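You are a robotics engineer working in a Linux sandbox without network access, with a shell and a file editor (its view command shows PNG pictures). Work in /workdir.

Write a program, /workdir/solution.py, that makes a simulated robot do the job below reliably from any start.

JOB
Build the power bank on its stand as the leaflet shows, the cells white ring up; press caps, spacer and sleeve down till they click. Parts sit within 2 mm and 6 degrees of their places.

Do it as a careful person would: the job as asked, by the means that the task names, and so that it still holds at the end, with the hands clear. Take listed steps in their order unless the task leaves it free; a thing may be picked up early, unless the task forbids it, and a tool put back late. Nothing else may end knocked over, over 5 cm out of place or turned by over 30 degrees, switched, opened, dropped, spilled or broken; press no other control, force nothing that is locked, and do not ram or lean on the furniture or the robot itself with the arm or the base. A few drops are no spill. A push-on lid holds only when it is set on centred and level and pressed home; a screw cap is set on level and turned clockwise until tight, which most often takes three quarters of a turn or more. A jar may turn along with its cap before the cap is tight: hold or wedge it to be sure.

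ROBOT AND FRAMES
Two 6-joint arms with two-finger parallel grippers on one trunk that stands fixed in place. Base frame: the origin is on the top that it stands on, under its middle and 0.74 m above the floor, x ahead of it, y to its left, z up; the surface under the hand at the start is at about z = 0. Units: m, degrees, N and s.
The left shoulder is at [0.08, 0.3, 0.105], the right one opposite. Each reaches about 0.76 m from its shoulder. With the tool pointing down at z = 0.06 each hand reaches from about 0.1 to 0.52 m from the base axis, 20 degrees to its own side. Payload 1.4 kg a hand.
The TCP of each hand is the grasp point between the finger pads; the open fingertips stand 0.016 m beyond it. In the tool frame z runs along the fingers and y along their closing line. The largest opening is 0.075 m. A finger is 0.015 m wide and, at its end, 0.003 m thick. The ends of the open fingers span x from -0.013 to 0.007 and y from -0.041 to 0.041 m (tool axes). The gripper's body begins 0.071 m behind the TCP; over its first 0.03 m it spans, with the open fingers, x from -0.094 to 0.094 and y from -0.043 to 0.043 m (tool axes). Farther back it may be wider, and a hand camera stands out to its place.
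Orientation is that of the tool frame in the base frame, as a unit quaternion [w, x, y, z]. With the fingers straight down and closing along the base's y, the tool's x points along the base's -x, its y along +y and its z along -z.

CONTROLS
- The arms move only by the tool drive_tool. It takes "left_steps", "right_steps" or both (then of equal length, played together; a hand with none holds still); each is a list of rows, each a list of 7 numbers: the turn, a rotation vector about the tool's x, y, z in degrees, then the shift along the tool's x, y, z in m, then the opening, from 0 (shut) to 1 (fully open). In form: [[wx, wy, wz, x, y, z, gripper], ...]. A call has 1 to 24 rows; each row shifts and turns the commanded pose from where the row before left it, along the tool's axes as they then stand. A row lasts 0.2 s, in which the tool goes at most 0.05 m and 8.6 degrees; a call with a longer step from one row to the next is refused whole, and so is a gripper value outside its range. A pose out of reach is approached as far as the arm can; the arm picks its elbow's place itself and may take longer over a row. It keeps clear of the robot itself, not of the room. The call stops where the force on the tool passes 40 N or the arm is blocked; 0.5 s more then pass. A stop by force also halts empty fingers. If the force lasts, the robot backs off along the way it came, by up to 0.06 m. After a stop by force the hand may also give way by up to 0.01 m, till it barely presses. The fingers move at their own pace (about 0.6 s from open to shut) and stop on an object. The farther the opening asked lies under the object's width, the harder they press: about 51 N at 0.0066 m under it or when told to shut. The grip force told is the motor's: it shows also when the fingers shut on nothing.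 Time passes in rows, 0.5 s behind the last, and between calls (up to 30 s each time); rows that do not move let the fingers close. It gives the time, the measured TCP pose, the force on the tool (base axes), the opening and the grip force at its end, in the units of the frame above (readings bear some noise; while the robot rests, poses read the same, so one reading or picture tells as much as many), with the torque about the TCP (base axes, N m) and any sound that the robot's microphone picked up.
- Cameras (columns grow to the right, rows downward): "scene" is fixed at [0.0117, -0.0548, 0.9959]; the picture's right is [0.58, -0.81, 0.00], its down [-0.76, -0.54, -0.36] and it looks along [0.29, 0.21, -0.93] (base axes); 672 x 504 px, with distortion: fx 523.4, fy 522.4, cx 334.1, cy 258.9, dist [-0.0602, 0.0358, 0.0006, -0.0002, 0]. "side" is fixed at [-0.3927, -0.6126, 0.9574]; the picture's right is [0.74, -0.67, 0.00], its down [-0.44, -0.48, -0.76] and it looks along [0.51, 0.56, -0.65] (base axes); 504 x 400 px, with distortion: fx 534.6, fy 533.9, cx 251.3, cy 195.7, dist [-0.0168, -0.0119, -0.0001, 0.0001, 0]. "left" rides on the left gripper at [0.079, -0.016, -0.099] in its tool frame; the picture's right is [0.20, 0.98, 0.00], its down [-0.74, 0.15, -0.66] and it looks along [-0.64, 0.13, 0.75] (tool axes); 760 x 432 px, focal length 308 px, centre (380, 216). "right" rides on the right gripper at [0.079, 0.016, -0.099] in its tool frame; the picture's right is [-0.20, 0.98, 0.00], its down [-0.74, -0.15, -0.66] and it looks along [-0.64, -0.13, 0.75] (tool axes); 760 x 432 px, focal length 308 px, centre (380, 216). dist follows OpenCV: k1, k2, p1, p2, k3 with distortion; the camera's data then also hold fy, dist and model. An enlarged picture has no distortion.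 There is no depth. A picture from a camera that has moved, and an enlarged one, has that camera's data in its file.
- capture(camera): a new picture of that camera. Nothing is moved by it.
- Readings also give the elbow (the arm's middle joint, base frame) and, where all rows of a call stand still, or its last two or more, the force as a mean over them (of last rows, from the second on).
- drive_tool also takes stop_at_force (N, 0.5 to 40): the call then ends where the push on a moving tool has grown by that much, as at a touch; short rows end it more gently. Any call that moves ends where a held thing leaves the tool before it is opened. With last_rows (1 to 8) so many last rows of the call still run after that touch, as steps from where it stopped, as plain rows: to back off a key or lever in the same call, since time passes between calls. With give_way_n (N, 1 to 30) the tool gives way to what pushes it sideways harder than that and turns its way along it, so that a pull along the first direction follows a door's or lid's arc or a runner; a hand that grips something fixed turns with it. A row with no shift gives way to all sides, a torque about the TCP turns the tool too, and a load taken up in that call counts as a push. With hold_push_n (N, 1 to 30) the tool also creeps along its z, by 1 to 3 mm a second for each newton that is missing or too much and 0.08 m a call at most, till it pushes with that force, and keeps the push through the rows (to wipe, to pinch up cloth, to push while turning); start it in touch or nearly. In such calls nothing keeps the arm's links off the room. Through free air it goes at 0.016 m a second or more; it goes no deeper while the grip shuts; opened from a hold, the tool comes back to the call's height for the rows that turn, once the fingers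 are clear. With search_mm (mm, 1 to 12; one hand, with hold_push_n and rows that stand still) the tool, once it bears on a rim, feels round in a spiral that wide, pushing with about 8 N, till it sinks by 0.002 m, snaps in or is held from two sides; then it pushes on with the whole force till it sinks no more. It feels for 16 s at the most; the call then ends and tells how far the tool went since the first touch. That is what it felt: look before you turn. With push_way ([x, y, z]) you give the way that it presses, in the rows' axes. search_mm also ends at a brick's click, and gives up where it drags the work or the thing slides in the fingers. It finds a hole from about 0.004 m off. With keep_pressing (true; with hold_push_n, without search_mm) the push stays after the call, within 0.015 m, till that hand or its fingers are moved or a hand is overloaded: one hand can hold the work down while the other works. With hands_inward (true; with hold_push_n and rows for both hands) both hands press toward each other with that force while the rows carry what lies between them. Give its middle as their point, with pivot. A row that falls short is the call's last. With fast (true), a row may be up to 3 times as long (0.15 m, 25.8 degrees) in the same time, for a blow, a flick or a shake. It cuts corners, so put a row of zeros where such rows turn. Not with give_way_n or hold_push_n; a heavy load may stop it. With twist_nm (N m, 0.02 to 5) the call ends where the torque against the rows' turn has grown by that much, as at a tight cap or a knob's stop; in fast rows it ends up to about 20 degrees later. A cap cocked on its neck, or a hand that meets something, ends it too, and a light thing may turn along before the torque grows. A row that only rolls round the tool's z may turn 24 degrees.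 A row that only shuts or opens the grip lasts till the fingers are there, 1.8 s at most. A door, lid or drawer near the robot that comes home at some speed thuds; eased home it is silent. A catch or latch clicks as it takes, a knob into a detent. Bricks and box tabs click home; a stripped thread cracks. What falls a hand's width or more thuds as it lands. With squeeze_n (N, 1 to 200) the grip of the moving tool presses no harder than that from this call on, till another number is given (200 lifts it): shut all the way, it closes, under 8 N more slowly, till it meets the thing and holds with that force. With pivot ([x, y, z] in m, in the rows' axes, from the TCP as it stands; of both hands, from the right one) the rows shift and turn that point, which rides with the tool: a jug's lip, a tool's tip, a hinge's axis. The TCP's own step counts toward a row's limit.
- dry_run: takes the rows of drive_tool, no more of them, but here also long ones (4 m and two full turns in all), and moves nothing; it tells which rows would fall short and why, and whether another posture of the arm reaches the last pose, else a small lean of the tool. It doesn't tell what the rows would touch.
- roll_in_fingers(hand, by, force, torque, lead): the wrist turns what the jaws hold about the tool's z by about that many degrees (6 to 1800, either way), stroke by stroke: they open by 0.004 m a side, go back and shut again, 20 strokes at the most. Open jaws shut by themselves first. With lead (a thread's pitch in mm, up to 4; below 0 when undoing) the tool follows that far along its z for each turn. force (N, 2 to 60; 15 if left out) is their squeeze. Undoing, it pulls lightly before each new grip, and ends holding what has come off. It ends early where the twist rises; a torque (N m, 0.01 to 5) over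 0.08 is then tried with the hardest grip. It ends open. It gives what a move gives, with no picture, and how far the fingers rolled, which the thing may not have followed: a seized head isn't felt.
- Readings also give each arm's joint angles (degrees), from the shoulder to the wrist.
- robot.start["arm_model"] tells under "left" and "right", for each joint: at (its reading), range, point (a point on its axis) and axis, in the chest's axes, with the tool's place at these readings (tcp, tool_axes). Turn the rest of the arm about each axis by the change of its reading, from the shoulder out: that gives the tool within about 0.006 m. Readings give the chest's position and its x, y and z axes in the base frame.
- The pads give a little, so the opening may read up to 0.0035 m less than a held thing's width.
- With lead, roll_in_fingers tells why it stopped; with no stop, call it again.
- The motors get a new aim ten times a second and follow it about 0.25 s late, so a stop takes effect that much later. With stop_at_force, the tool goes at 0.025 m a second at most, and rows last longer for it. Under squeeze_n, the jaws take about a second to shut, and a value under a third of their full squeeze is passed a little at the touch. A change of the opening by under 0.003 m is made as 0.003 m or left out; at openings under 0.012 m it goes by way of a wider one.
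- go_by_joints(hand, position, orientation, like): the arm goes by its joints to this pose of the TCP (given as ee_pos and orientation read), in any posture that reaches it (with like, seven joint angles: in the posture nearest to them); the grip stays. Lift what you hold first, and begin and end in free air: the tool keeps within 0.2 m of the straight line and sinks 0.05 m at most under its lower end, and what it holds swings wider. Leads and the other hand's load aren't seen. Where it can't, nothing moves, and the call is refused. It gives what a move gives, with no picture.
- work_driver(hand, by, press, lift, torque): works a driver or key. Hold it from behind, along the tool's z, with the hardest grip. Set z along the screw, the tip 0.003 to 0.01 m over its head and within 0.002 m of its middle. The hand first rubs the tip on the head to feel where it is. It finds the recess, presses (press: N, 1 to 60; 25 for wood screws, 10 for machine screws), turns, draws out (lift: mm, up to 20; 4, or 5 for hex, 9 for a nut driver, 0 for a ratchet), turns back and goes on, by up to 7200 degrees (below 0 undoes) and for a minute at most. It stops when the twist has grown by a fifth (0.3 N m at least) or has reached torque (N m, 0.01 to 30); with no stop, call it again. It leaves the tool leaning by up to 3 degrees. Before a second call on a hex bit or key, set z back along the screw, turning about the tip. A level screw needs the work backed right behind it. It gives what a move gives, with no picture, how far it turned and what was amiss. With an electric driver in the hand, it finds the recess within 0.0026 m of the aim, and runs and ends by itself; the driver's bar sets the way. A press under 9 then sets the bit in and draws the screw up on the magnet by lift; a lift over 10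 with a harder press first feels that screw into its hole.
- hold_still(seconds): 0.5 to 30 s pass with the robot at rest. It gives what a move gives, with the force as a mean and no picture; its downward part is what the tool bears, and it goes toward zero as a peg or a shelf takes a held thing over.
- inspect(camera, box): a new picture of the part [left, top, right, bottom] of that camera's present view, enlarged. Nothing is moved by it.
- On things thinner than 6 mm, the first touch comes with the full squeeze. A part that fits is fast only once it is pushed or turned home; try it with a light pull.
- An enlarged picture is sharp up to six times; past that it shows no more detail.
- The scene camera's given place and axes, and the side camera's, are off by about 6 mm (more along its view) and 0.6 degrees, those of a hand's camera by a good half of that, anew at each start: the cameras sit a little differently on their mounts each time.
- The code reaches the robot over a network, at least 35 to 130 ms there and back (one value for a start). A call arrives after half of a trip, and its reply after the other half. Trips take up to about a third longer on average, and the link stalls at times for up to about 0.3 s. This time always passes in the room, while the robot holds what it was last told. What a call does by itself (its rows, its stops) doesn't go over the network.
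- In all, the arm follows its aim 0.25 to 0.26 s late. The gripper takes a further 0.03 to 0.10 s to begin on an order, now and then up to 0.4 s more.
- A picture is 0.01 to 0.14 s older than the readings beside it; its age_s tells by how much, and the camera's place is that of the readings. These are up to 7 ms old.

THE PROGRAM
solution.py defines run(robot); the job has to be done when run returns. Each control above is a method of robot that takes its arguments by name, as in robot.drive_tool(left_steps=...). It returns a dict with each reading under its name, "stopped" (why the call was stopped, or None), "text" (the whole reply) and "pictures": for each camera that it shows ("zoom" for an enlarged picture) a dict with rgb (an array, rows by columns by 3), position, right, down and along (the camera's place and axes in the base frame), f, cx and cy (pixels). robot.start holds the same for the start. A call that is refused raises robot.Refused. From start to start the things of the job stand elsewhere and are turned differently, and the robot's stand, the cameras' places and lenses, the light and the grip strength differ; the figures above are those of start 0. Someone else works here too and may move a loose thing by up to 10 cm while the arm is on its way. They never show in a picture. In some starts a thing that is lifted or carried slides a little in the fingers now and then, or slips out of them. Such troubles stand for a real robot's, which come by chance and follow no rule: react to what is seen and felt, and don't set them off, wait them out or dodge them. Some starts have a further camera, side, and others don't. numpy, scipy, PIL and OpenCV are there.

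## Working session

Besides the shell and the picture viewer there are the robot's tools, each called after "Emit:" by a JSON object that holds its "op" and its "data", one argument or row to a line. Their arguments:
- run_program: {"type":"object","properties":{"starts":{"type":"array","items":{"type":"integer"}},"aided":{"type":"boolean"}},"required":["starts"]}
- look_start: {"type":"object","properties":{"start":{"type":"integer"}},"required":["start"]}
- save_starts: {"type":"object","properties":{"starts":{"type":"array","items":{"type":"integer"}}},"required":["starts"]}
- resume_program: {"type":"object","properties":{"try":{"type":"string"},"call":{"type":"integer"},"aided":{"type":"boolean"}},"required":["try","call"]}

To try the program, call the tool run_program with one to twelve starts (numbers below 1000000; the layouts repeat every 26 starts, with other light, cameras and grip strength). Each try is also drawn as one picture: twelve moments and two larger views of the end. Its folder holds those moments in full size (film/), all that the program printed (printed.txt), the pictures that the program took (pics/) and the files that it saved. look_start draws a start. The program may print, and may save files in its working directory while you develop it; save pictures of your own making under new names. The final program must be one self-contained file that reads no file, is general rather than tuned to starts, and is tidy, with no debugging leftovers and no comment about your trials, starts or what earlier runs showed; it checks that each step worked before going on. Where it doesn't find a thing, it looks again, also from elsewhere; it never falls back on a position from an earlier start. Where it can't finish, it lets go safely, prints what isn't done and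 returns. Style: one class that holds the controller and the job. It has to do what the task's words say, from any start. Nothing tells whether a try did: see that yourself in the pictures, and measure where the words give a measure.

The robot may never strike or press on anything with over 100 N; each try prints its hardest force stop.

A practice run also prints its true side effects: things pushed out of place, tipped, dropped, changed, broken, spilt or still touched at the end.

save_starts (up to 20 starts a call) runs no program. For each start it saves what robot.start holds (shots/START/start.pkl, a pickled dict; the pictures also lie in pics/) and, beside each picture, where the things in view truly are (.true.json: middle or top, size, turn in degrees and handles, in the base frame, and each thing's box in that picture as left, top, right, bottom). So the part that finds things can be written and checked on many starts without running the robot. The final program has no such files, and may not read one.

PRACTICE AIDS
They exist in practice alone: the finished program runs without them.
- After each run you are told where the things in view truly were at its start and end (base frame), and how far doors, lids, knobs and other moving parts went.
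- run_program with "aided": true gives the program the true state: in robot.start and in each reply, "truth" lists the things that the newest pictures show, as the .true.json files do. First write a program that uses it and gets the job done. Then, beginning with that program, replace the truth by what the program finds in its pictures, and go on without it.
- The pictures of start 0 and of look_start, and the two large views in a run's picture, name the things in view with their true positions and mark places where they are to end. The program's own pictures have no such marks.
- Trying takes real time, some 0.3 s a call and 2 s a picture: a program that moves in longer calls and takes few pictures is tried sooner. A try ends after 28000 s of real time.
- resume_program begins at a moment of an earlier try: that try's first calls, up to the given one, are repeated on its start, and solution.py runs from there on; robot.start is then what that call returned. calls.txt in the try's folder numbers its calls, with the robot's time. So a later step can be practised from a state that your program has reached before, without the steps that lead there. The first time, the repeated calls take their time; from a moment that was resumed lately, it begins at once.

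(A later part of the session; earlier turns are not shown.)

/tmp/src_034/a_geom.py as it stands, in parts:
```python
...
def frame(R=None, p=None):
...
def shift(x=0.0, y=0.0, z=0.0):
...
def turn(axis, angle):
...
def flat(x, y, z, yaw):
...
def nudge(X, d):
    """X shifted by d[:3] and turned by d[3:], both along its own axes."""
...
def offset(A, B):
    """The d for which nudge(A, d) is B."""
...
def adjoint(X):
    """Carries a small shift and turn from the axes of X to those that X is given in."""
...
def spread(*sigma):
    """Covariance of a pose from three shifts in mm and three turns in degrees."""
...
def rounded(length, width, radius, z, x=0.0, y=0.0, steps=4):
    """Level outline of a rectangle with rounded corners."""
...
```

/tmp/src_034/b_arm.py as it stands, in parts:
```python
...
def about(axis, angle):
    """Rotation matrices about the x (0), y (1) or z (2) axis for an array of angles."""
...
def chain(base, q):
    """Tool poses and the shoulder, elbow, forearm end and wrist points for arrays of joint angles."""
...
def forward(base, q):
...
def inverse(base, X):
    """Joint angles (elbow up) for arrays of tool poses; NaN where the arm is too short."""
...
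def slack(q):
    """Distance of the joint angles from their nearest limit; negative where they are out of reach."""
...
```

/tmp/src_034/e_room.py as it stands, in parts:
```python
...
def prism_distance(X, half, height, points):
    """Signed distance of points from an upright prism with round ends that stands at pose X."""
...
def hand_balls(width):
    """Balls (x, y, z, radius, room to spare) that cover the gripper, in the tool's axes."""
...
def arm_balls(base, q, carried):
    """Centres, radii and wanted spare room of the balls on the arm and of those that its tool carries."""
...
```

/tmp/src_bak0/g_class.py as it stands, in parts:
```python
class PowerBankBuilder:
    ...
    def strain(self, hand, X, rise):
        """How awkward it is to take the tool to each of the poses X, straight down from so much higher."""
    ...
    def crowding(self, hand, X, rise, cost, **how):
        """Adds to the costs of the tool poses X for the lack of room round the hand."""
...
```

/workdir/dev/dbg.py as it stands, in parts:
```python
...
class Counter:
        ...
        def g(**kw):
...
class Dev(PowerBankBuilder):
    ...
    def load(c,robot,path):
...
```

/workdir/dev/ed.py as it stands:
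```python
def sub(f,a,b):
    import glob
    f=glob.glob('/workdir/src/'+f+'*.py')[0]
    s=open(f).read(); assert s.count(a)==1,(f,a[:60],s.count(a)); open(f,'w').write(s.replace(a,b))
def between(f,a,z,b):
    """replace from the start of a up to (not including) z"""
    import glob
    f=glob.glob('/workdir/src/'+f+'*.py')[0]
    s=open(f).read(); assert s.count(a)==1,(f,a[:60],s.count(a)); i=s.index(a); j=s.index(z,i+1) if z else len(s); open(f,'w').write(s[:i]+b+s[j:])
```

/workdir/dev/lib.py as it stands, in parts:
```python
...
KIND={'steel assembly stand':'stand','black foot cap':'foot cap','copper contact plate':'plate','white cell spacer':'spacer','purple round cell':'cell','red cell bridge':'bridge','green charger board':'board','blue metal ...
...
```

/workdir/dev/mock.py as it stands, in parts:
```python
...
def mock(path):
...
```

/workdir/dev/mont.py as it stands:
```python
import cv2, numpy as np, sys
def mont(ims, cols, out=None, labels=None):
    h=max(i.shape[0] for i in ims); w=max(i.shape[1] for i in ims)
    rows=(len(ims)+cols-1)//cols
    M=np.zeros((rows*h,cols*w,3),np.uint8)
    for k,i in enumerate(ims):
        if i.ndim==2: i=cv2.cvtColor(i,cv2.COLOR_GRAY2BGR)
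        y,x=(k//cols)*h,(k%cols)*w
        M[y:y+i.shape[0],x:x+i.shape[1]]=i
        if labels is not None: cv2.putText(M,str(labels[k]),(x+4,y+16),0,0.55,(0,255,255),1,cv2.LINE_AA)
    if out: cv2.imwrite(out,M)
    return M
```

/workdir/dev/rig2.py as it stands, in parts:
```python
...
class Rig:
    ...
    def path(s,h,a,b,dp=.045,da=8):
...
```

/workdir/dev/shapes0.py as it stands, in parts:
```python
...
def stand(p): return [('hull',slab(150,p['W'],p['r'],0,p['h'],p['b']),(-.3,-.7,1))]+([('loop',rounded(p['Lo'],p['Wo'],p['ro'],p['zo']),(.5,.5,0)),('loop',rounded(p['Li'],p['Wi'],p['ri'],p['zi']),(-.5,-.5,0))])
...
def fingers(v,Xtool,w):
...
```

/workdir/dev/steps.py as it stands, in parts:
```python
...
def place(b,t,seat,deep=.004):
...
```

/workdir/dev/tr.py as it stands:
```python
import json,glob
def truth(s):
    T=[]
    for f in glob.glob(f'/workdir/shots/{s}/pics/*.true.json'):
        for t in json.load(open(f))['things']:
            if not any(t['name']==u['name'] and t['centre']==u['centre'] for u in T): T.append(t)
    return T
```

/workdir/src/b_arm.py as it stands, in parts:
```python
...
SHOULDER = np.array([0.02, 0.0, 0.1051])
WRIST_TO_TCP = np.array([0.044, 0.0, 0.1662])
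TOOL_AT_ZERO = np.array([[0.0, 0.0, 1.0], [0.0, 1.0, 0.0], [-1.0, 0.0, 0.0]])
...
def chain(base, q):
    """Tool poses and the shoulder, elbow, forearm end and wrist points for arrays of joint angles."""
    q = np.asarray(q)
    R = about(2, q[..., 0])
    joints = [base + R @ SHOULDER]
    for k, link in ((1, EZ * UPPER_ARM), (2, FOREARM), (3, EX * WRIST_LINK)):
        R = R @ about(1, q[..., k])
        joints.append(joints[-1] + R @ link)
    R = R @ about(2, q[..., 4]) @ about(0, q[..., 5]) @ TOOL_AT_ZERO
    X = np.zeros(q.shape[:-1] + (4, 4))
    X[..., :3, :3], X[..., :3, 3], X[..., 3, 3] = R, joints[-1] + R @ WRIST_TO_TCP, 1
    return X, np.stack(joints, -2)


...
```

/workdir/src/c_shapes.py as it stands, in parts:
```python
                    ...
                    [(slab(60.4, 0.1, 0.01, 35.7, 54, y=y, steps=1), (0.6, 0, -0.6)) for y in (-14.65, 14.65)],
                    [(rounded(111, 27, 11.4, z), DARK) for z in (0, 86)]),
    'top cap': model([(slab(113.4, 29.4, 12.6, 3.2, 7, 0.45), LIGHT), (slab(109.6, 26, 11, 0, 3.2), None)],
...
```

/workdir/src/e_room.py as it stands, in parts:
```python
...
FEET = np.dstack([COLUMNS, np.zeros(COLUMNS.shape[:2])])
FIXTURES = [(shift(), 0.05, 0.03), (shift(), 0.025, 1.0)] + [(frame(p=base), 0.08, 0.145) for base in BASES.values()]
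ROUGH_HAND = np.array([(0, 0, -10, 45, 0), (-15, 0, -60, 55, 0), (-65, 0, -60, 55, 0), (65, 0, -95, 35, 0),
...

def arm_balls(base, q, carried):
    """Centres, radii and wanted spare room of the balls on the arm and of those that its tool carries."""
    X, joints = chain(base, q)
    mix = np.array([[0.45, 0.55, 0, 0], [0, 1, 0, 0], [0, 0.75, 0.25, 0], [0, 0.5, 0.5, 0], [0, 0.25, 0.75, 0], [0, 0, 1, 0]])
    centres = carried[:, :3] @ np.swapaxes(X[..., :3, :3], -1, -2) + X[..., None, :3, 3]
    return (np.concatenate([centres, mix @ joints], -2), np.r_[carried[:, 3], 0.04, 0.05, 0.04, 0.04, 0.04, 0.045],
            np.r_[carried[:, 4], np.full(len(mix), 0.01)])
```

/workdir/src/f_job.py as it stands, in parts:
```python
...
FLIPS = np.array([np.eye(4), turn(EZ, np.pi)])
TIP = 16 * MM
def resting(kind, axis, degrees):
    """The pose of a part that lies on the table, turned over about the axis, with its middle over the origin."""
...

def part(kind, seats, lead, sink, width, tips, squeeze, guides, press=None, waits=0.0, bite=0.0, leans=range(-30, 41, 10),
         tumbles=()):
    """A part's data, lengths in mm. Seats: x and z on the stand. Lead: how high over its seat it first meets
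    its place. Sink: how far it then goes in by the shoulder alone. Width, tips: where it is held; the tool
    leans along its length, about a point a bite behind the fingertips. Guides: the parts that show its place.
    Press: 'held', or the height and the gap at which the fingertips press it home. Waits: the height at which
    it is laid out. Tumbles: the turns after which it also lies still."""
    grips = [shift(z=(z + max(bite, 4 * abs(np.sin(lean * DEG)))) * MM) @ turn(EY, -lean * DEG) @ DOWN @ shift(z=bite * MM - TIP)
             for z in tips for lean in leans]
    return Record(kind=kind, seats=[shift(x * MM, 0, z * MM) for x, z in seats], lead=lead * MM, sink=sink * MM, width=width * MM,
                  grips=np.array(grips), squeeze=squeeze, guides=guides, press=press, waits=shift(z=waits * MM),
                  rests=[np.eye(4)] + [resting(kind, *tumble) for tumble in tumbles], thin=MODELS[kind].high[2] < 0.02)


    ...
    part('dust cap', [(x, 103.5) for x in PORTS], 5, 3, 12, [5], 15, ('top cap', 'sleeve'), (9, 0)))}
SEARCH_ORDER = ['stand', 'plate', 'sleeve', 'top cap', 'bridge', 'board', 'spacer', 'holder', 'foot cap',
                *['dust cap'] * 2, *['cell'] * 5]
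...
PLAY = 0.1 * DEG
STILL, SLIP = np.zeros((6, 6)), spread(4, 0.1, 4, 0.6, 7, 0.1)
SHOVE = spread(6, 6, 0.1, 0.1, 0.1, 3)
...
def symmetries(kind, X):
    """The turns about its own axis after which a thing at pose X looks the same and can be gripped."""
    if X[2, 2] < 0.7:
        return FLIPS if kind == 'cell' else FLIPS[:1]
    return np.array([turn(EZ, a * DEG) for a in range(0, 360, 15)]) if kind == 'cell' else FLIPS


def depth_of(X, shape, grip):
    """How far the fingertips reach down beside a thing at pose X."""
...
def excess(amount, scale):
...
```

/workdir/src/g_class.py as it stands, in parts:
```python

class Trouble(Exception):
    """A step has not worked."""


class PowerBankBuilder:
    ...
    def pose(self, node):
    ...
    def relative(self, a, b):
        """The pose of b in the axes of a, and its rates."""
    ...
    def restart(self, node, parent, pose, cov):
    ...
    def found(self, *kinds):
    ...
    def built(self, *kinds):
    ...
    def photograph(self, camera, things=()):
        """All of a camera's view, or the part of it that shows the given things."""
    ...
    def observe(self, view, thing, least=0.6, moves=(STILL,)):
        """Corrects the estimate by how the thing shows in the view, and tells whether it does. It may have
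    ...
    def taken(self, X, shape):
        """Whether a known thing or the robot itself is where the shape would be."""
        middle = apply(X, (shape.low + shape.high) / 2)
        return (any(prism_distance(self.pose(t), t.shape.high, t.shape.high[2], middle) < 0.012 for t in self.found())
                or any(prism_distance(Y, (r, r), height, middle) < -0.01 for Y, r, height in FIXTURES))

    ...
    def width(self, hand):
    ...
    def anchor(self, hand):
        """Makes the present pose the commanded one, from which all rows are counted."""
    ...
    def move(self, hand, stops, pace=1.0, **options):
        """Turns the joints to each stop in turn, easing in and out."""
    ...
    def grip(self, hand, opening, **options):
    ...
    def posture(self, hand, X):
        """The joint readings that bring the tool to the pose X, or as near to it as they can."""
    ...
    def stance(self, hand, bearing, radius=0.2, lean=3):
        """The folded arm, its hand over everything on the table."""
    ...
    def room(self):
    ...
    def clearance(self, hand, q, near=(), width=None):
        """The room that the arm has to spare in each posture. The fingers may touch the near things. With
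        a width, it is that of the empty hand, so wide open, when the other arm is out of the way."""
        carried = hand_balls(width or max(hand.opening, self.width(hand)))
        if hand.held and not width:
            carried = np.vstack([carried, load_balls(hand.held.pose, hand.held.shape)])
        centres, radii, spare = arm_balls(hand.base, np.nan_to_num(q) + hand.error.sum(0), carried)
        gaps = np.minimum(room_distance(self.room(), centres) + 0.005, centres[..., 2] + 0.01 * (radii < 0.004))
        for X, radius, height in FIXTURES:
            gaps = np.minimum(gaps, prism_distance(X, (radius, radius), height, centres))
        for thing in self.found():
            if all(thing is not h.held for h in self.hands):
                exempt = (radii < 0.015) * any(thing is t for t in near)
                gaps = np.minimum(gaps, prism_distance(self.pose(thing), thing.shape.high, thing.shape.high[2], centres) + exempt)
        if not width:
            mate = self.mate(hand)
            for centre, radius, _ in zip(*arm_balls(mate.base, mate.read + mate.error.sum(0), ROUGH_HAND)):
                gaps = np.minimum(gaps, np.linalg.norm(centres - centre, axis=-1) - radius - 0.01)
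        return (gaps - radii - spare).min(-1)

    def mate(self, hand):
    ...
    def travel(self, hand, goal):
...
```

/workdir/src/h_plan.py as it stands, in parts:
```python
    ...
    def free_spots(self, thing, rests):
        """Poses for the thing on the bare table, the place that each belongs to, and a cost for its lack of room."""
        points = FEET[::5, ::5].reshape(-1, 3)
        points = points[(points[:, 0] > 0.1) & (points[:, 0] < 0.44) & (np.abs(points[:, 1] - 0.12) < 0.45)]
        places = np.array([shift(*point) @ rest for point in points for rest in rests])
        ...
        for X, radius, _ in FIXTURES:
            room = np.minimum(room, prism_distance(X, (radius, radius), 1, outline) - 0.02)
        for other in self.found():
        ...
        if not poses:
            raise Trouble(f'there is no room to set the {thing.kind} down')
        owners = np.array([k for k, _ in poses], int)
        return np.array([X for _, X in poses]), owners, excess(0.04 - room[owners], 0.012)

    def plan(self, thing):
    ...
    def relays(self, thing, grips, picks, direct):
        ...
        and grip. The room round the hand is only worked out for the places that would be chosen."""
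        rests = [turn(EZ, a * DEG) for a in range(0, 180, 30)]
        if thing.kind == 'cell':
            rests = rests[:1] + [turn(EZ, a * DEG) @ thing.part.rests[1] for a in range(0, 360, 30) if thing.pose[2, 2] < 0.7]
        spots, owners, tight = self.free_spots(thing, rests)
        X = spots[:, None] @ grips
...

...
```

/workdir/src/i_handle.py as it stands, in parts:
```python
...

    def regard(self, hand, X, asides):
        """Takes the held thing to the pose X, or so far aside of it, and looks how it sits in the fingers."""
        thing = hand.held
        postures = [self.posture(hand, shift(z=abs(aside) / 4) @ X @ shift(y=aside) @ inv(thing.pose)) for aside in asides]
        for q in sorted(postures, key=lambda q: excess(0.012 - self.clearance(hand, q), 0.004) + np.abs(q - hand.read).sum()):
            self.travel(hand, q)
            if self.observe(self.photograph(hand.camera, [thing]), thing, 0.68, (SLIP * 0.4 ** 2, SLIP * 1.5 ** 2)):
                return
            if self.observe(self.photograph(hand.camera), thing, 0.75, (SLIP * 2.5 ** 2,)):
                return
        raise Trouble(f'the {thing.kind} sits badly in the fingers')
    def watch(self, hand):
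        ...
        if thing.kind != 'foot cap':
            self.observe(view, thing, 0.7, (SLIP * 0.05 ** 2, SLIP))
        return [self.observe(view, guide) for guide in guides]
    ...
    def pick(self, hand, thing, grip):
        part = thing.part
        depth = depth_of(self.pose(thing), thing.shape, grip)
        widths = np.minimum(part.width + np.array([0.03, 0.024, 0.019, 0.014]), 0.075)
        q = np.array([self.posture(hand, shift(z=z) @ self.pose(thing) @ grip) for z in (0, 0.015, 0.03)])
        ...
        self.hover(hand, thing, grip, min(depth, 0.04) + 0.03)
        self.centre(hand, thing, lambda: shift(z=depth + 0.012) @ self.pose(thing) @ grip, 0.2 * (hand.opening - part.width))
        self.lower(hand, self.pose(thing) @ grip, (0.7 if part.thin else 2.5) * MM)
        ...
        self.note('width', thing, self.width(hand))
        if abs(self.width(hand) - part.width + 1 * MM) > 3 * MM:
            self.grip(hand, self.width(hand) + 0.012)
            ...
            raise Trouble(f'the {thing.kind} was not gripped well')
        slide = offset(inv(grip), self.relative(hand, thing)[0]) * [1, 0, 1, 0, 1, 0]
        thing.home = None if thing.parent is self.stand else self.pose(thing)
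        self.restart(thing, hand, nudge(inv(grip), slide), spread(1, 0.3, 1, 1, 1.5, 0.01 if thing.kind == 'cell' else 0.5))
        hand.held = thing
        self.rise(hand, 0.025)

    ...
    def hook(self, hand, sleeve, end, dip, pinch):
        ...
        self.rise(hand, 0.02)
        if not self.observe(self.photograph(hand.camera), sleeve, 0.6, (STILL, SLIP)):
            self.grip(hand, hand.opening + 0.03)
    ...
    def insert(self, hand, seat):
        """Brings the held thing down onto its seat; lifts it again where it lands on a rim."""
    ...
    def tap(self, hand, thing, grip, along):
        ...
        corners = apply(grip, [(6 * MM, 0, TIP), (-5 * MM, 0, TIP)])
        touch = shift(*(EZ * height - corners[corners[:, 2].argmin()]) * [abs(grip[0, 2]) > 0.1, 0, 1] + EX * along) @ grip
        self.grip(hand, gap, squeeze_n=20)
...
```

```bash
cd /workdir; export OMP_NUM_THREADS=1; cp -r src /tmp/src_036
python3 - <<'E'
import sys; sys.path.insert(0,'dev')
from ed import *
sub('c',"[(rounded(111, 27, 11.4, z), DARK) for z in (0, 86)]","[(rounded(111, 27, 11.4, z), (0.3, 0, -1)) for z in (0, 86)]")
# wrist motor
sub('b','''"""Tool poses and the shoulder, elbow, forearm end and wrist points for arrays of joint angles."""''','''"""Tool poses and the shoulder, elbow, forearm end, wrist and wrist motor points for arrays of joint angles."""''')
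sub('b','''    R = R @ about(2, q[..., 4]) @ about(0, q[..., 5]) @ TOOL_AT_ZERO
''','''    joints.append(joints[-1] + R @ WRIST_MOTOR)
    R = R @ about(2, q[..., 4]) @ about(0, q[..., 5]) @ TOOL_AT_ZERO
''')
sub('b',"R, joints[-1] + R @ WRIST_TO_TCP, 1","R, joints[3] + R @ WRIST_TO_TCP, 1")
sub('b',"WRIST_TO_TCP = np.array([0.044, 0.0, 0.1662])","WRIST_TO_TCP, WRIST_MOTOR = np.array([0.044, 0.0, 0.1662]), np.array([0.0, 0.0, 0.05])")
between('e','def arm_balls',None,'''def arm_balls(base, q, carried):
    """Centres, radii and wanted spare room of the balls that the tool carries and of those on the arm."""
    X, joints = chain(base, q)
    centres = carried[:, :3] @ np.swapaxes(X[..., :3, :3], -1, -2) + X[..., None, :3, 3]
    return (np.concatenate([centres, ARM_BALLS[:, :5] @ joints], -2), np.r_[carried[:, 3], ARM_BALLS[:, 5]],
            np.r_[carried[:, 4], np.full(len(ARM_BALLS), 0.01)])
''')
sub('e',"[(frame(p=base), 0.08, 0.145) for base in BASES.values()]","""[(frame(p=base), 0.055, 0.4) for base in BASES.values()]
ARM_BALLS = np.array([(0.45, 0.55, 0, 0, 0, 0.04), (0, 1, 0, 0, 0, 0.05), (0, 0.75, 0.25, 0, 0, 0.04), (0, 0.5, 0.5, 0, 0, 0.04),
                      (0, 0.25, 0.75, 0, 0, 0.04), (0, 0, 1, 0, 0, 0.045), (0, 0, 0, 0, 1, 0.048)])""")
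sub('g','''        for X, radius, height in FIXTURES:
            gaps = np.minimum(gaps, prism_distance(X, (radius, radius), height, centres))
''','''        for X, radius, height in FIXTURES:
            own = (np.arange(len(radii)) >= len(carried)) & np.allclose(X[:3, 3], hand.base)
            gaps = np.minimum(gaps, prism_distance(X, (radius, radius), height, centres) - np.minimum(1.5 * radii, 0.025) + own)
''')
sub('g',"- radius - 0.01)\n        return (gaps","- radius - 0.02)\n        return (gaps")
sub('g',"prism_distance(Y, (r, r), height, middle) < -0.01","prism_distance(Y, (r, r), height, middle) < 0.003")
sub('h',"prism_distance(X, (radius, radius), 1, outline) - 0.02)","prism_distance(X, (radius, radius), 1, outline) - 0.04)")
# grips
between('f','def part(','SEARCH_ORDER','''def grips(tips, leans=range(-30, 41, 10), bite=0.0, spin=0):
    """Tool poses in a part's axes, with the fingertips at the given heights (mm). The fingers close across
    the part turned by spin, and lean about a point that is a bite behind their tips (degrees)."""
    return [flat(0, 0, (z + max(bite, 4 * abs(np.sin(lean * DEG)))) * MM, spin * DEG) @ turn(EY, -lean * DEG) @ DOWN
            @ shift(z=bite * MM - TIP) for z in tips for lean in leans]


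def span(shape, grip):
    """How wide a shape is between the fingers."""
    return np.ptp(shape.corners @ grip[:3, 1])


def part(kind, seats=(), lead=0, sink=0, holds=(), squeeze=0, guides=(), press=None, waits=0.0, tumbles=()):
    """A part's data, lengths in mm. Seats: x and z on the stand. Lead: how high over its seat it first meets
    its place. Sink: how far it then goes in by the shoulder alone. Holds: its grips. Guides: the parts that show
    its place. Press: 'held', or the height and the gap at which the fingertips press it home. Waits: the height
    at which it is laid out. Tumbles: the turns after which it also lies still."""
    shape = MODELS[kind]
    return Record(kind=kind, seats=[shift(x * MM, 0, z * MM) for x, z in seats], lead=lead * MM, sink=sink * MM,
                  grips=np.array(holds), width=max((span(shape, grip) for grip in holds), default=0), squeeze=squeeze,
                  guides=guides, press=press, waits=shift(z=waits * MM), thin=shape.high[2] < 0.02,
                  rests=[np.eye(4)] + [resting(kind, *tumble) for tumble in tumbles])


PARTS = {p.kind: p for p in (
    part('stand'),
    part('holder'),
    part('foot cap', [(0, 14)], 4.5, 1.5, grips([2.6]), 20, ('stand',), (5, 0), waits=13),
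    part('plate', [(0, 19)], 7.5, 1, grips([-0.6]), 15, ('stand',), waits=13),
    part('spacer', [(0, 21)], 6, 4, grips([10]), 30, ('stand',), 'held'),
    part('cell', [(x, 22) for x in ROW], 21, 6, grips([50], range(-100, 101, 10), 6), 25, ('spacer', 'stand', 'cell'),
         tumbles=[(EY, 90)]),
    part('bridge', [(0, 79.5)], 7.5, 6, grips([3.5]), 25, ('spacer', 'stand', 'cell'), waits=2.5),
    part('board', [(0, 89.8)], 4.7, 2, grips([-1]), 15, ('bridge', 'stand'), waits=13),
    part('sleeve', [(0, 19)], 71, 6, grips([60, 46, 32]), 30, ('bridge', 'stand', 'board'), 'held', tumbles=[(EX, 90)]),
    part('top cap', [(0, 101.5)], 4, 2, grips([3.8]), 20, ('sleeve', 'stand'), (7, 14)),
    part('dust cap', [(x, 103.5) for x in PORTS], 5, 3,
         grips([5]) + grips([5], range(-60, 61, 10), spin=90) + grips([2.5], (-150, -135, -120, 120, 135, 150), spin=90),
         15, ('top cap', 'sleeve'), (9, 0), tumbles=[(EX, 59), (EX, 90), (EX, 180)]))}
''')
sub('f',"STILL, SLIP = np.zeros((6, 6)), spread(4, 0.1, 4, 0.6, 7, 0.1)","STILL, SLIP = np.zeros((6, 6)), spread(4, 0.1, 4, 0.5, 7, 0.3)")
sub('f','''    if X[2, 2] < 0.7:
        return FLIPS if kind == 'cell' else FLIPS[:1]
''','''    if X[2, 2] < 0.7:
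        return FLIPS[:1] if kind == 'sleeve' else FLIPS
''')
sub('f','''class Trouble(''','''def finger_spread(X, cov):
    """A spread about the fingertips along the tool's axes, carried into those of a thing held at pose X."""
    A = adjoint(inv(X) @ shift(z=TIP - 4 * MM))
    return A @ cov @ A.T


class Trouble(''')
sub('i','''    def regard(self''','''    def feel(self, view, thing, least, *slips):
        """Observes a held thing that may have slid in the fingers, by so many times the usual slip."""
        return self.observe(view, thing, least, [finger_spread(thing.pose, SLIP * k ** 2) for k in slips])

    def regard(self''')
sub('i','''            if self.observe(self.photograph(hand.camera, [thing]), thing, 0.68, (SLIP * 0.4 ** 2, SLIP * 1.5 ** 2)):
                return
            if self.observe(self.photograph(hand.camera), thing, 0.75, (SLIP * 2.5 ** 2,)):
''','''            if self.feel(self.photograph(hand.camera, [thing]), thing, 0.68, 0.4, 1.5):
                return
            if self.feel(self.photograph(hand.camera), thing, 0.75, 2.5):
''')
sub('i',"self.observe(view, thing, 0.7, (SLIP * 0.05 ** 2, SLIP))","self.feel(view, thing, 0.7, 0.05, 1)")
sub('i',"self.observe(self.photograph(hand.camera, [thing]), thing, 0.68, (SLIP * 0.4 ** 2, SLIP * 1.5 ** 2))","self.feel(self.photograph(hand.camera, [thing]), thing, 0.68, 0.4, 1.5)")
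sub('i',"self.observe(self.photograph(hand.camera), sleeve, 0.6, (STILL, SLIP))","self.feel(self.photograph(hand.camera), sleeve, 0.6, 0, 1)")
sub('i','''        part = thing.part
        depth = depth_of(self.pose(thing), thing.shape, grip)
        widths = np.minimum(part.width +''','''        part, width = thing.part, span(thing.shape, grip)
        depth = depth_of(self.pose(thing), thing.shape, grip)
        widths = np.minimum(width +''')
sub('i',"0.2 * (hand.opening - part.width))","0.2 * (hand.opening - width))")
sub('i',"abs(self.width(hand) - part.width + 1 * MM)","abs(self.width(hand) - width + 1 * MM)")
between('i',"        slide = offset(inv(grip)","        hand.held = thing\n",'''        X = inv(nudge(grip, offset(grip, self.relative(thing, hand)[0]) * [1, 0, 1, 0, 1, 0]))
        thing.home = None if thing.parent is self.stand else self.pose(thing)
        self.restart(thing, hand, X, finger_spread(X, spread(1, 0.3, 1, 1, 1.5, 0.5)))
''')
sub('i',"* [abs(grip[0, 2]) > 0.1, 0, 1] + EX * along)","* (np.abs(grip[:3, 2]) > 0.1) + EX * along)")
sub('i','''        thing = hand.held
        self.travel(hand, self.posture(hand, shift(z=0.025) @ spot''','''        thing = hand.held
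        self.attempt = (hand.name, spot @ inv(thing.pose))
        self.travel(hand, self.posture(hand, shift(z=0.025) @ spot''')
sub('h',"excess(0.04 - room[owners], 0.012)","excess(0.04 - room[owners], 0.012) + 4 * detour[owners]")
sub('h',"        owners = np.array([k for k, _ in poses], int)\n","""        owners = np.array([k for k, _ in poses], int)
        detour = sum(np.linalg.norm(places[:, :2, 3] - self.pose(end)[:2, 3], axis=1) for end in (thing, self.stand))
""")
sub('h','''"""Poses for the thing on the bare table, the place that each belongs to, and a cost for its lack of room."""''','''"""Poses for the thing on the bare table, the place that each belongs to, and a cost for tightness and detour."""''')
between('h',"        rests = [turn(EZ, a * DEG) for a in range(0, 180, 30)]","        spots, owners, tight",'''        rests = [turn(EZ, a * DEG) for a in range(0, 1 if thing.kind == 'cell' else 180, 30)]
        if self.pose(thing)[2, 2] < 0.2 and thing.kind != 'sleeve':
            rests += [turn(EZ, a * DEG) @ thing.part.rests[1] for a in range(0, 360, 30)]
''')
E
python3 - <<'E'
import sys; sys.path.insert(0,'/workdir/dev')
from lib import *
D=[]
for s in range(26):
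    for t in truth(s):
        if t['name'] in KIND:
            c=np.array(t['centre']); D.append((min(np.hypot(*(c[:2]-b[:2])) for b in BASES.values()),np.hypot(*c[:2]),s,KIND[t['name']]))
print([(round(d*1e3),s,k) for d,_,s,k in sorted(D)[:12]]); print([(round(r*1e3),s,k) for _,r,s,k in sorted(D,key=lambda x:x[1])[:8]])
E
time python3 dev/mk.py "foot cap" 036_start5 036_start4; grep -E "==|PLAN|TROUB|OUT|HOOK|turning|route (left|right) -" /tmp/mock.log | cut -c1-110
```

```text
[(71, 5, 'dust cap'), (102, 20, 'spacer'), (120, 15, 'spacer'), (123, 2, 'dust cap'), (124, 9, 'bridge'), (128, 14, 'spacer'), (129, 19, 'cell'), (129, 1, 'dust cap'), (130, 24, 'dust cap'), (131, 12, 'bridge'), (131, 24, 'spacer'), (131, 19, 'bridge')]
[(88, 21, 'cell'), (92, 22, 'dust cap'), (106, 14, 'dust cap'), (112, 0, 'spacer'), (114, 17, 'top cap'), (114, 3, 'spacer'), (115, 0, 'cell'), (122, 10, 'cell')]
== 036_start5
0 PLAN foot cap [225 569 13] left lean 0 z 19 cost 0.0 seat 0/1
27 PLAN plate [281 573 13] left lean 0 z 15 cost 0.0 seat 0/1
45 PLAN spacer [155 18 0] left lean 0 z 26 cost 0.0 seat 0/1
67 PLAN cell [302 220 0] left lean 0 z 66 cost 0.0 seat -42/-1
86 PLAN cell [229 151 0] left lean 0 z 66 cost 0.0 seat -21/-1
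106 PLAN cell [310 42 0] left lean 0 z 66 cost 0.1 seat 0/-1
126 PLAN cell [436 345 -0] left lean 0 z 66 cost 0.2 seat 21/-1
147 PLAN cell [168 200 0] left lean 0 z 66 cost 2.2 seat 42/-1
168 PLAN bridge [90 528 3] left lean 0 z 20 cost 0.0 seat 0/1
187 PLAN board [393 580 13] left lean 0 z 15 cost 0.8 seat 0/1
208 HOOK 1 1 0 7 17.73 25.12
218 turning [230 27 15] 5.60
228 HOOK 0 0 0 23 2.31 14.22
245 PLAN sleeve [110 100 0] left lean 0 z 48 cost 0.4 seat 0/1
264 PLAN top cap [163 398 0] left lean -20 z 20 cost 5.0 seat 0/-1
289 PLAN dust cap [235 379 -0] left lean 0 z 21 cost 0.0 seat -26/-1
315 PLAN dust cap [120 268 0] left lean 0 z 21 cost 146.6 seat 26/1
315 route left -2.1 [2 6 1 -24 -13 34 -20 -38 55]
== 036_start4
0 PLAN foot cap [184 461 13] left lean 0 z 19 cost 0.0 seat 0/-1
27 PLAN plate [237 442 13] left lean 0 z 15 cost 0.0 seat 0/-1
44 PLAN spacer [436 397 -0] left lean 0 z 26 cost 0.2 seat 0/-1
62 PLAN cell [91 122 0] left lean 0 z 66 cost 0.0 seat -42/-1
80 PLAN cell [265 131 -0] left lean 0 z 66 cost 0.0 seat -21/-1
98 PLAN cell [166 178 0] left lean 0 z 66 cost 0.3 seat 0/-1
117 PLAN cell [333 -56 1] left lean 0 z 66 cost 1.4 seat 21/-1
136 PLAN cell [467 -118 0] right lean 10 z 66 cost 7.4 spot [140 -20 0]
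151 PLAN cell [140 -20 0] left lean 0 z 66 cost 0.0 seat 42/-1
171 PLAN bridge [290 422 5] left lean 0 z 20 cost 0.0 seat 0/-1
189 PLAN board [343 403 13] left lean 0 z 15 cost 0.0 seat 0/-1
210 HOOK 0 0 1 20 6.81 541.52
229 PLAN sleeve [110 490 0] left lean 10 z 62 cost 0.4 seat 0/-1
248 PLAN top cap [177 38 -0] left lean 0 z 20 cost 0.0 seat 0/-1
272 PLAN dust cap [192 124 0] left lean 0 z 21 cost 0.1 seat -26/1
296 PLAN dust cap [473 257 0] left lean -20 z 21 cost 9.6 spot [110 100 0]
313 PLAN dust cap [110 100 0] left lean 0 z 21 cost 0.1 seat 26/-1Traceback (most recent call last):
  File "<stdin>", line 78, in <module>
  File "/workdir/dev/ed.py", line 4, in sub
    s=open(f).read(); assert s.count(a)==1,(f,a[:60],s.count(a)); open(f,'w').write(s.replace(a,b))
                             ^^^^^^^^^^^^^
AssertionError: ('/workdir/src/f_job.py', 'class Trouble(', 0)

real	0m38.879s
user	0m38.891s
sys	0m0.540s
```

```bash
cd /workdir; export OMP_NUM_THREADS=1; python3 - <<'E'
import sys; sys.path.insert(0,'dev')
from ed import *
sub('g','''class Trouble(''','''class Trouble(''')
open('src/f_job.py','a').write('''

def finger_spread(X, cov):
    """A spread about the fingertips along the tool's axes, carried into those of a thing held at pose X."""
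    A = adjoint(inv(X) @ shift(z=TIP - 4 * MM))
    return A @ cov @ A.T
''')
sub('i','''    def regard(self''','''    def feel(self, view, thing, least, *slips):
        """Observes a held thing that may have slid in the fingers, by so many times the usual slip."""
        return self.observe(view, thing, least, [finger_spread(thing.pose, SLIP * k ** 2) for k in slips])

    def regard(self''')
sub('i','''            if self.observe(self.photograph(hand.camera, [thing]), thing, 0.68, (SLIP * 0.4 ** 2, SLIP * 1.5 ** 2)):
                return
            if self.observe(self.photograph(hand.camera), thing, 0.75, (SLIP * 2.5 ** 2,)):
''','''            if self.feel(self.photograph(hand.camera, [thing]), thing, 0.68, 0.4, 1.5):
                return
            if self.feel(self.photograph(hand.camera), thing, 0.75, 2.5):
''')
sub('i',"self.observe(view, thing, 0.7, (SLIP * 0.05 ** 2, SLIP))","self.feel(view, thing, 0.7, 0.05, 1)")
sub('i',"self.observe(self.photograph(hand.camera, [thing]), thing, 0.68, (SLIP * 0.4 ** 2, SLIP * 1.5 ** 2))","self.feel(self.photograph(hand.camera, [thing]), thing, 0.68, 0.4, 1.5)")
sub('i',"self.observe(self.photograph(hand.camera), sleeve, 0.6, (STILL, SLIP))","self.feel(self.photograph(hand.camera), sleeve, 0.6, 0, 1)")
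sub('i','''        part = thing.part
        depth = depth_of(self.pose(thing), thing.shape, grip)
        widths = np.minimum(part.width +''','''        part, width = thing.part, span(thing.shape, grip)
        depth = depth_of(self.pose(thing), thing.shape, grip)
        widths = np.minimum(width +''')
sub('i',"0.2 * (hand.opening - part.width))","0.2 * (hand.opening - width))")
sub('i',"abs(self.width(hand) - part.width + 1 * MM)","abs(self.width(hand) - width + 1 * MM)")
between('i',"        slide = offset(inv(grip)","        hand.held = thing\n",'''        X = inv(nudge(grip, offset(grip, self.relative(thing, hand)[0]) * [1, 0, 1, 0, 1, 0]))
        thing.home = None if thing.parent is self.stand else self.pose(thing)
        self.restart(thing, hand, X, finger_spread(X, spread(1, 0.3, 1, 1, 1.5, 0.5)))
''')
sub('i',"* [abs(grip[0, 2]) > 0.1, 0, 1] + EX * along)","* (np.abs(grip[:3, 2]) > 0.1) + EX * along)")
sub('i','''        thing = hand.held
        self.travel(hand, self.posture(hand, shift(z=0.025) @ spot''','''        thing = hand.held
        self.attempt = (hand.name, spot @ inv(thing.pose))
        self.travel(hand, self.posture(hand, shift(z=0.025) @ spot''')
sub('h',"excess(0.04 - room[owners], 0.012)","excess(0.04 - room[owners], 0.012) + 4 * detour[owners]")
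sub('h',"        owners = np.array([k for k, _ in poses], int)\n","""        owners = np.array([k for k, _ in poses], int)
        detour = sum(np.linalg.norm(places[:, :2, 3] - self.pose(end)[:2, 3], axis=1) for end in (thing, self.stand))
""")
sub('h','''"""Poses for the thing on the bare table, the place that each belongs to, and a cost for its lack of room."""''','''"""Poses for the thing on the bare table, the place that each belongs to, and a cost for tightness and detour."""''')
between('h',"        rests = [turn(EZ, a * DEG) for a in range(0, 180, 30)]","        spots, owners, tight",'''        rests = [turn(EZ, a * DEG) for a in range(0, 1 if thing.kind == 'cell' else 180, 30)]
        if self.pose(thing)[2, 2] < 0.2 and thing.kind != 'sleeve':
            rests += [turn(EZ, a * DEG) @ thing.part.rests[1] for a in range(0, 360, 30)]
''')
E
head -12 src/g_class.py; tail -12 src/f_job.py
cat > /tmp/a.py <<'E'
import sys; sys.path.insert(0,'/workdir/dev')
from mk import *
b=mock('runs/036_start5/state_dustcap1.pkl'); t=[t for t in b.found('dust cap') if t.seat is None][0]; part=t.part
X=b.pose(t)@FLIPS[:,None]@part.grips; S=b.strain(X,.025); C=b.crowding(X,.025,S.copy(),[t],.034)
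for h in (0,1):
    for i in np.argsort(S[h].ravel())[:6]:
        f,k=np.unravel_index(i,S[h].shape); hand=b.hands[h]; q=inverse(hand.base,X[f,k])
        hb=hand_balls(.034); c,r,s=arm_balls(hand.base,np.nan_to_num(q),hb); d=prism_distance(FIXTURES[2][0],(.055,.055),.4,c)-r-s; d[len(hb):]+=(h==0); j=d.argmin()
        print(h,f,k,f2(X[f,k][:3,2]),'%.1f %.1f'%(S[h,f,k],C[h,f,k]),f2(q/DEG,0),'%.0f'%(d[j]*1e3),f2(hb[j]*1e3,0) if j<len(hb) else j)
E
python3 /tmp/a.py
```

```text
class Trouble(Exception):
    """A step has not worked."""


class PowerBankBuilder:
    """Keeps one Kalman estimate of the arms' errors, the cameras and the parts, and builds by it."""

    def __init__(self, robot):
        self.robot, self.reading = robot, robot.start
        self.cov, self.nodes = np.zeros((0, 0)), []


def level_spread(X, *sigma):
    """A spread along the base's axes, carried into those of the pose X."""
    A = adjoint(frame(X[:3, :3].T))
    return A @ spread(*sigma) @ A.T


def finger_spread(X, cov):
    """A spread about the fingertips along the tool's axes, carried into those of a thing held at pose X."""
    A = adjoint(inv(X) @ shift(z=TIP - 4 * MM))
    return A @ cov @ A.T
0 1 0 [-0.50 0.06 -0.87] 41.8 233.5 [-14 4 50 66 -4 -6] -26 [79 12 -99 20 5]
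0 1 1 [-0.34 0.04 -0.94] 42.8 424.7 [-15 -9 55 64 -3 -8] -49 [79 12 -99 20 5]
0 1 2 [-0.17 0.02 -0.98] 44.4 612.3 [-17 -22 59 63 -2 -10] -66 [79 12 -99 20 5]
0 0 12 [0.04 0.34 -0.94] 45.4 248.2 [-71 -16 60 64 9 25] -28 [79 -12 -99 20 5]
0 0 11 [0.06 0.50 -0.87] 45.4 242.6 [-74 -3 56 65 11 20] -27 [79 -12 -99 20 5]
0 0 13 [0.02 0.17 -0.98] 45.8 190.6 [-64 -29 63 65 5 32] -19 [79 -12 -99 20 5]
1 1 17 [0.06 0.50 -0.87] 6.1 320.4 [84 53 -35 43 -0 1] -42 [-77 27 -64 18 5]
1 1 18 [0.08 0.64 -0.77] 7.0 288.7 [84 42 -13 21 -1 1] -40 [-80 31 -50 14 4]
1 1 19 [0.09 0.76 -0.64] 40.2 251.2 [84 36 3 0 -1 1] -33 [-80 31 -50 14 4]
1 1 20 [0.10 0.86 -0.50] 323.4 423.4 [84 34 16 -20 -1 0] -20 [-80 31 -50 14 4]
1 0 3 [-0.00 -0.00 -1.00] 328.7 428.7 [88 nan nan nan 0 -85] 42 [-3 18 14 2 0]
1 0 14 [-0.00 -0.00 -1.00] 328.7 428.7 [84 nan nan nan 0 -179] 65 [-45 -28 -32 11 3]
```

```bash
cd /workdir; export OMP_NUM_THREADS=1; cat > /tmp/a.py <<'E'
import sys; sys.path.insert(0,'/workdir/dev')
from mk import *
b=mock('runs/036_start5/state_dustcap1.pkl'); t=[t for t in b.found('dust cap') if t.seat is None][0]; part=t.part
rolls=(-35,-25,-15,15,25,35)
SK=np.array([shift(z=TIP)@turn(EX,a*DEG)@shift(z=-TIP) for a in rolls])
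X=b.pose(t)@FLIPS[:,None,None]@part.grips@SK[:,None]; S=b.strain(X,.025); 
for h in (0,1):
    hand=b.hands[h]; q=inverse(hand.base,X); ok=S[h]<70
    room=np.full(S[h].shape,-1.); room[ok]=b.clearance(hand,q[ok],[t],.028)
    for i in np.argsort(-room.ravel())[:7]:
        f,r_,k=np.unravel_index(i,room.shape)
        hb=hand_balls(.028); c,r,s=arm_balls(hand.base,np.nan_to_num(q[f,r_,k]),hb); d=prism_distance(FIXTURES[2][0],(.055,.055),.4,c)-r-s-np.minimum(1.5*r,.025); d[len(hb):]+=(h==0); j=d.argmin()
        print(h,f,rolls[r_],k,f2(X[f,r_,k][:3,2]),'%.1f %.0f'%(S[h,f,r_,k],room[f,r_,k]*1e3),f2(q[f,r_,k]/DEG,0),'%.0f'%(d[j]*1e3),f2(hb[j]*1e3,0) if j<len(hb) else j)
E
python3 /tmp/a.py
```

```text
0 0 35 13 [-0.55 0.21 -0.81] 41.1 -9 [-36 5 49 71 -9 60] -6 [-3 -25 -32 11 3]
0 0 25 12 [-0.38 0.36 -0.85] 45.2 -12 [-48 2 51 69 -3 45] -9 [-3 -25 -32 11 3]
0 0 35 14 [-0.57 0.07 -0.82] 41.6 -13 [-29 0 51 72 -13 71] -10 [-3 -25 -32 11 3]
0 0 35 15 [-0.59 -0.07 -0.81] 42.6 -16 [-21 -3 52 74 -16 84] -14 [-11 -27 -64 18 5]
0 0 25 13 [-0.40 0.21 -0.89] 41.7 -17 [-41 -6 53 69 -6 55] -15 [-11 -27 -64 18 5]
0 1 -35 15 [-0.55 0.21 -0.81] 42.4 -18 [-9 -3 53 76 7 -98] -16 [-44 27 -64 18 5]
0 0 35 16 [-0.60 -0.21 -0.77] 44.7 -18 [-12 -3 52 76 -19 97] -16 [-11 -27 -64 18 5]
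1 1 -35 1 [-0.21 0.60 -0.77] 65.0 -18 [73 44 -6 19 22 93] -21 [79 12 -99 20 5]
1 1 -35 2 [-0.07 0.59 -0.81] 6.4 -18 [76 42 -6 20 12 89] -24 [79 12 -99 20 5]
1 1 -35 3 [0.07 0.57 -0.82] 6.3 -26 [79 40 -5 20 3 86] -23 [79 12 -99 20 5]
1 1 -35 18 [-0.51 0.59 -0.63] 47.1 -30 [72 53 -27 31 41 -11] -16 [-80 28 -50 14 4]
1 1 -25 3 [0.05 0.42 -0.91] 5.1 -35 [79 48 -24 41 2 86] -41 [79 12 -99 20 5]
1 1 -25 1 [-0.26 0.46 -0.85] 9.6 -36 [73 52 -26 41 22 89] -37 [79 12 -99 20 5]
1 1 -35 4 [0.21 0.55 -0.81] 6.5 -36 [82 39 -5 20 -7 83] -26 [-11 27 -64 18 5]
```

```bash
cd /workdir; cat > solution.py <<'E'
import sys; sys.path.insert(0,'/workdir/dev')
from dbg import *
def run(robot):
    b=Dev(robot); rng=np.random.default_rng(1); out=[]
    for h in b.hands:
        b.anchor(h); b.move(h,[b.stance(h,h.read[0],.32,10),b.stance(h,0)])
    def probe(h,X,tag,w=.03):
        q=inverse(h.base,X); Q=np.linspace(h.aim,q,9); Y=forward(h.base,Q); d=[offset(A,B) for A,B in zip(Y,Y[1:])]
        r=robot.dry_run(**{h.name+'_steps':[[*(x[3:]/DEG).tolist(),*x[:3].tolist(),w/.075] for x in d]})
        out.append((tag,h.name,q,r['text'],b.mate(h).read))
    h=b.hands[0]; b.grip(h,.03); b.grip(b.hands[1],.03)
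    cap=flat(.123,.267,0,173*DEG); G=PARTS['dust cap'].grips
    for f in (0,1):
        for roll in (-35,-25,25,35):
            for k in range(21):
                X=cap@FLIPS[f]@G[k]@shift(z=TIP)@turn(EX,roll*DEG)@shift(z=-TIP)
                if slack(inverse(h.base,X))>2*DEG and X[0,2]<-.3 and (X[2,:3]@HAND_CORNERS.T).min()+X[2,3]>.008: probe(h,X,('cap',f,roll,k))
    for tag,hh,c,r0,r1 in (('own',h,h.base,.08,.19),('pole',h,np.zeros(3),.07,.2),('mate',b.hands[1],h.base,.08,.22)):
        n=0
        while n<110:
            a=rng.uniform(-100,100)*DEG; r=rng.uniform(r0,r1)
            X=shift(c[0]+r*np.cos(a),c[1]+r*np.sin(a),rng.uniform(.02,.16))@frame(rot(np.r_[rng.normal(0,18,2)*DEG,0]))@turn(EZ,rng.uniform(0,6.3))@DOWN
            q=inverse(hh.base,X)
            if slack(q)>4*DEG and abs(q[0])<110*DEG: probe(hh,X,(tag,)); n+=1
    pickle.dump(out,open('probe.pkl','wb')); print(out[0][3]); print(out[-1][3])
E
```

```text
(no output)
```

Emit:
{"op": "run_program", "data": {
  "starts": [5]
}}

```text
start 5: the program ran to its end; ended at 56 s after 354 calls; force stops 0; side effects: none; picture: runs/038_start5/film.png
truly, at the start (base frame, m): steel assembly stand middle [0.318, 0.335, 0.009], turned -91.0 degrees; copper contact plate middle [0.286, 0.569, 0.015], turned -87.0 degrees; purple round cell middle [0.171, 0.199, 0.033], turned -99.0 degrees; purple round cell middle [0.305, 0.218, 0.033], turned 109.0 degrees; purple round cell middle [0.231, 0.149, 0.033], turned 70.0 degrees; purple round cell middle [0.312, 0.041, 0.033], turned 33.0 degrees; purple round cell middle [0.438, 0.341, 0.033], turned -170.0 degrees; red cell bridge middle [0.097, 0.527, 0.008], turned 76.0 degrees; green charger board middle [0.397, 0.576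, 0.018], turned -87.0 degrees; black foot cap middle [0.23, 0.566, 0.018], turned -87.0 degrees; white cell spacer middle [0.158, 0.018, 0.011], turned -1.0 degrees; blue metal sleeve middle [0.474, 0.081, 0.015], turned 163.0 degrees; grey top cap middle [0.167, 0.395, 0.004], turned 63.0 degrees; orange dust cap middle [0.239, 0.377, 0.005], turned -22.0 degrees; orange dust cap middle [0.123, 0.267, 0.005], turned 173.0 degrees; teal phone back middle [0.324, -0.19, 0.031], turned -90.0 degrees
truly, at the end (base frame, m): steel assembly stand middle [0.318, 0.335, 0.009], turned -91.0 degrees; copper contact plate middle [0.286, 0.569, 0.015], turned -87.0 degrees; purple round cell middle [0.171, 0.199, 0.033], turned -99.0 degrees; purple round cell middle [0.305, 0.218, 0.033], turned 109.0 degrees; purple round cell middle [0.231, 0.149, 0.033], turned 70.0 degrees; purple round cell middle [0.312, 0.041, 0.033], turned 33.0 degrees; purple round cell middle [0.438, 0.341, 0.033], turned -170.0 degrees; red cell bridge middle [0.097, 0.527, 0.008], turned 76.0 degrees; green charger board middle [0.397, 0.576, 0.018], turned -87.0 degrees; black foot cap middle [0.23, 0.566, 0.018], turned -87.0 degrees; white cell spacer middle [0.158, 0.018, 0.011], turned -1.0 degrees; blue metal sleeve middle [0.474, 0.081, 0.015], turned 163.0 degrees; grey top cap middle [0.167, 0.395, 0.004], turned 63.0 degrees; orange dust cap middle [0.239, 0.377, 0.005], turned -22.0 degrees; orange dust cap middle [0.123, 0.267, 0.005], turned 173.0 degrees; teal phone back middle [0.324, -0.19, 0.031], turned -90.0 degrees
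every row is in reach
every row is in reach
```

```bash
cd /workdir; export OMP_NUM_THREADS=1; cat > /tmp/a.py <<'E'
import sys; sys.path.insert(0,'/workdir/dev')
from dbg import *
O=pickle.load(open('runs/038_start5/probe.pkl','rb')); hb=hand_balls(.03)
R={}
for tag,name,q,text,mq in O:
    c,r,s=arm_balls(BASES[name],q,hb); n=len(hb); ok=text.startswith('every')
    ctr=np.zeros(2) if tag[0]=='pole' else BASES['left'][:2]
    d=np.hypot(*(c[:,:2]-ctr).T)-r
    if tag[0] in('own','cap'): d[n:]=1
    j=d.argmin(); grp='tip' if j<n and r[j]<.007 else 'root' if j<n and r[j]<.015 else 'cam' if j in(43,44) else 'body' if j<n else 'arm'
    R.setdefault(tag[0],[]).append((round(d[j]*1e3),ok,grp,round(c[j,2]*1e3),tag[1:],text))
for k,L in R.items():
    L.sort(key=lambda x:x[0]); print('==',k)
    if k=='cap':
        for x in L: print(x[:5])
    else:
        print(' refused',' '.join(f'{d}{g[0]}{z}' for d,ok,g,z,_,_ in L if not ok)); print(' ok',' '.join(f'{d}{g[0]}{z}' for d,ok,g,z,_,_ in L if ok and d<85))
print([x[5] for x in R['pole'] if not x[1]][-1][:300])
E
python3 /tmp/a.py
```

```text
== cap
(52, False, 'root', 56, (0, 25, 17))
(52, False, 'root', 59, (1, -25, 14))
(52, False, 'root', 73, (1, -25, 16))
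(53, False, 'root', 59, (0, 25, 16))
(53, False, 'root', 55, (1, -25, 13))
(53, False, 'root', 67, (1, -25, 15))
(54, False, 'tip', 13, (0, 25, 15))
(55, True, 'tip', 15, (0, 25, 13))
(55, False, 'tip', 13, (0, 25, 14))
(55, True, 'tip', 15, (0, 35, 16))
(55, True, 'tip', 14, (0, 35, 17))
(56, True, 'tip', 16, (0, 35, 14))
(56, True, 'tip', 15, (0, 35, 15))
(56, True, 'tip', 16, (1, -35, 13))
(57, True, 'tip', 17, (0, 35, 13))
(57, True, 'tip', 16, (1, -35, 14))
(58, True, 'tip', 17, (1, -35, 15))
(58, True, 'tip', 17, (1, -35, 16))
== own
 refused -16b228 -15c178 -14b251 -12b246 -8b259 -8b202 -3b167 0c142 5b231 11c144 17c142 25b218 26c177 27c165 27c165 28c142 29b77 32c182 34r91 36b94 39c180 40c122 42r83 45c65 46b135 46b221 49b239 55b114 57r85 75r65 109r84 113r46
 ok -11b295 -9c219 16c187 16c231 17c213 19b314 20c198 23c203 35c123 38c189 40c192 44c222 47b157 47c201 47b308 48b264 50c131 52c213 55c212 59c148 59b289 62c192 63b257 63b353 64c188 64c128 65c134 68c135 69c142 70c192 70c143 72c166 72b159 73c215 74b262 75c136 75b307 76c227 76b322 77b326 78c120 78b288 80b162 80c142 83c199 84r150
== pole
 refused -41a174 -35a213 -35a212 -33b217 -32a312 -24a294 -23a295 -23a235 -22a220 -19a307 -17a187 -15a349 -11a274 -11c163 -8a271 -8b152 -6b103 0c121 1a300 1c204 2a302 11a276 20a280 24b72 44a259 44a296 112r156
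 ok -31a262 -29a341 -14a270 -8c214 -7a160 -3a319 -3a316 3c198 4a290 5a313 6a320 7c117 7b163 10a362 11c212 12a288 14a253 15b229 19c146 19c114 20a314 20c159 24r192 26a351 27c233 28r91 31a248 34a329 34c162 34c195 35c269 35a220 36a211 37c209 42c246 43a293 45b132 46a382 46b115 49c145 49b271 49a286 53r106 53c191 56c154 57c173 62c150 62a320 63c103 63r143 63b100 63c124 63t92 66c116 67r158 67c187 72r127 74c161 75r107 75r99 76c156 77a250 79a364
== mate
 refused -14a209 -7a230 -5a210 4a214 10a285 18a210 19a237 20a260 22a245 23a204 26a171 27a230 39r138 42b125 52r228 55c149 70r105 78r167 78b112 82r89 118r113 167t108 173c139 178r83 180r104
 ok 36a258 38a164 43r196 45a244 45a181 52a190 56a218 60r176 60a239 61c166 62a218 67a213 68r219 69t96 69a238 72a293 73a212 74c255 75c114 77r212 79c81 80a270 81r190 82r216 82a233 83a258
left hand would fall short: row 7, 8 (row 7: the arm would meet the robot's body; short by 0.033 m and 17.0 degrees; no clear posture reaches the last pose from here; it does with the tool turned by [10.0, 9.0, -7.0] degrees about the base axes)
```

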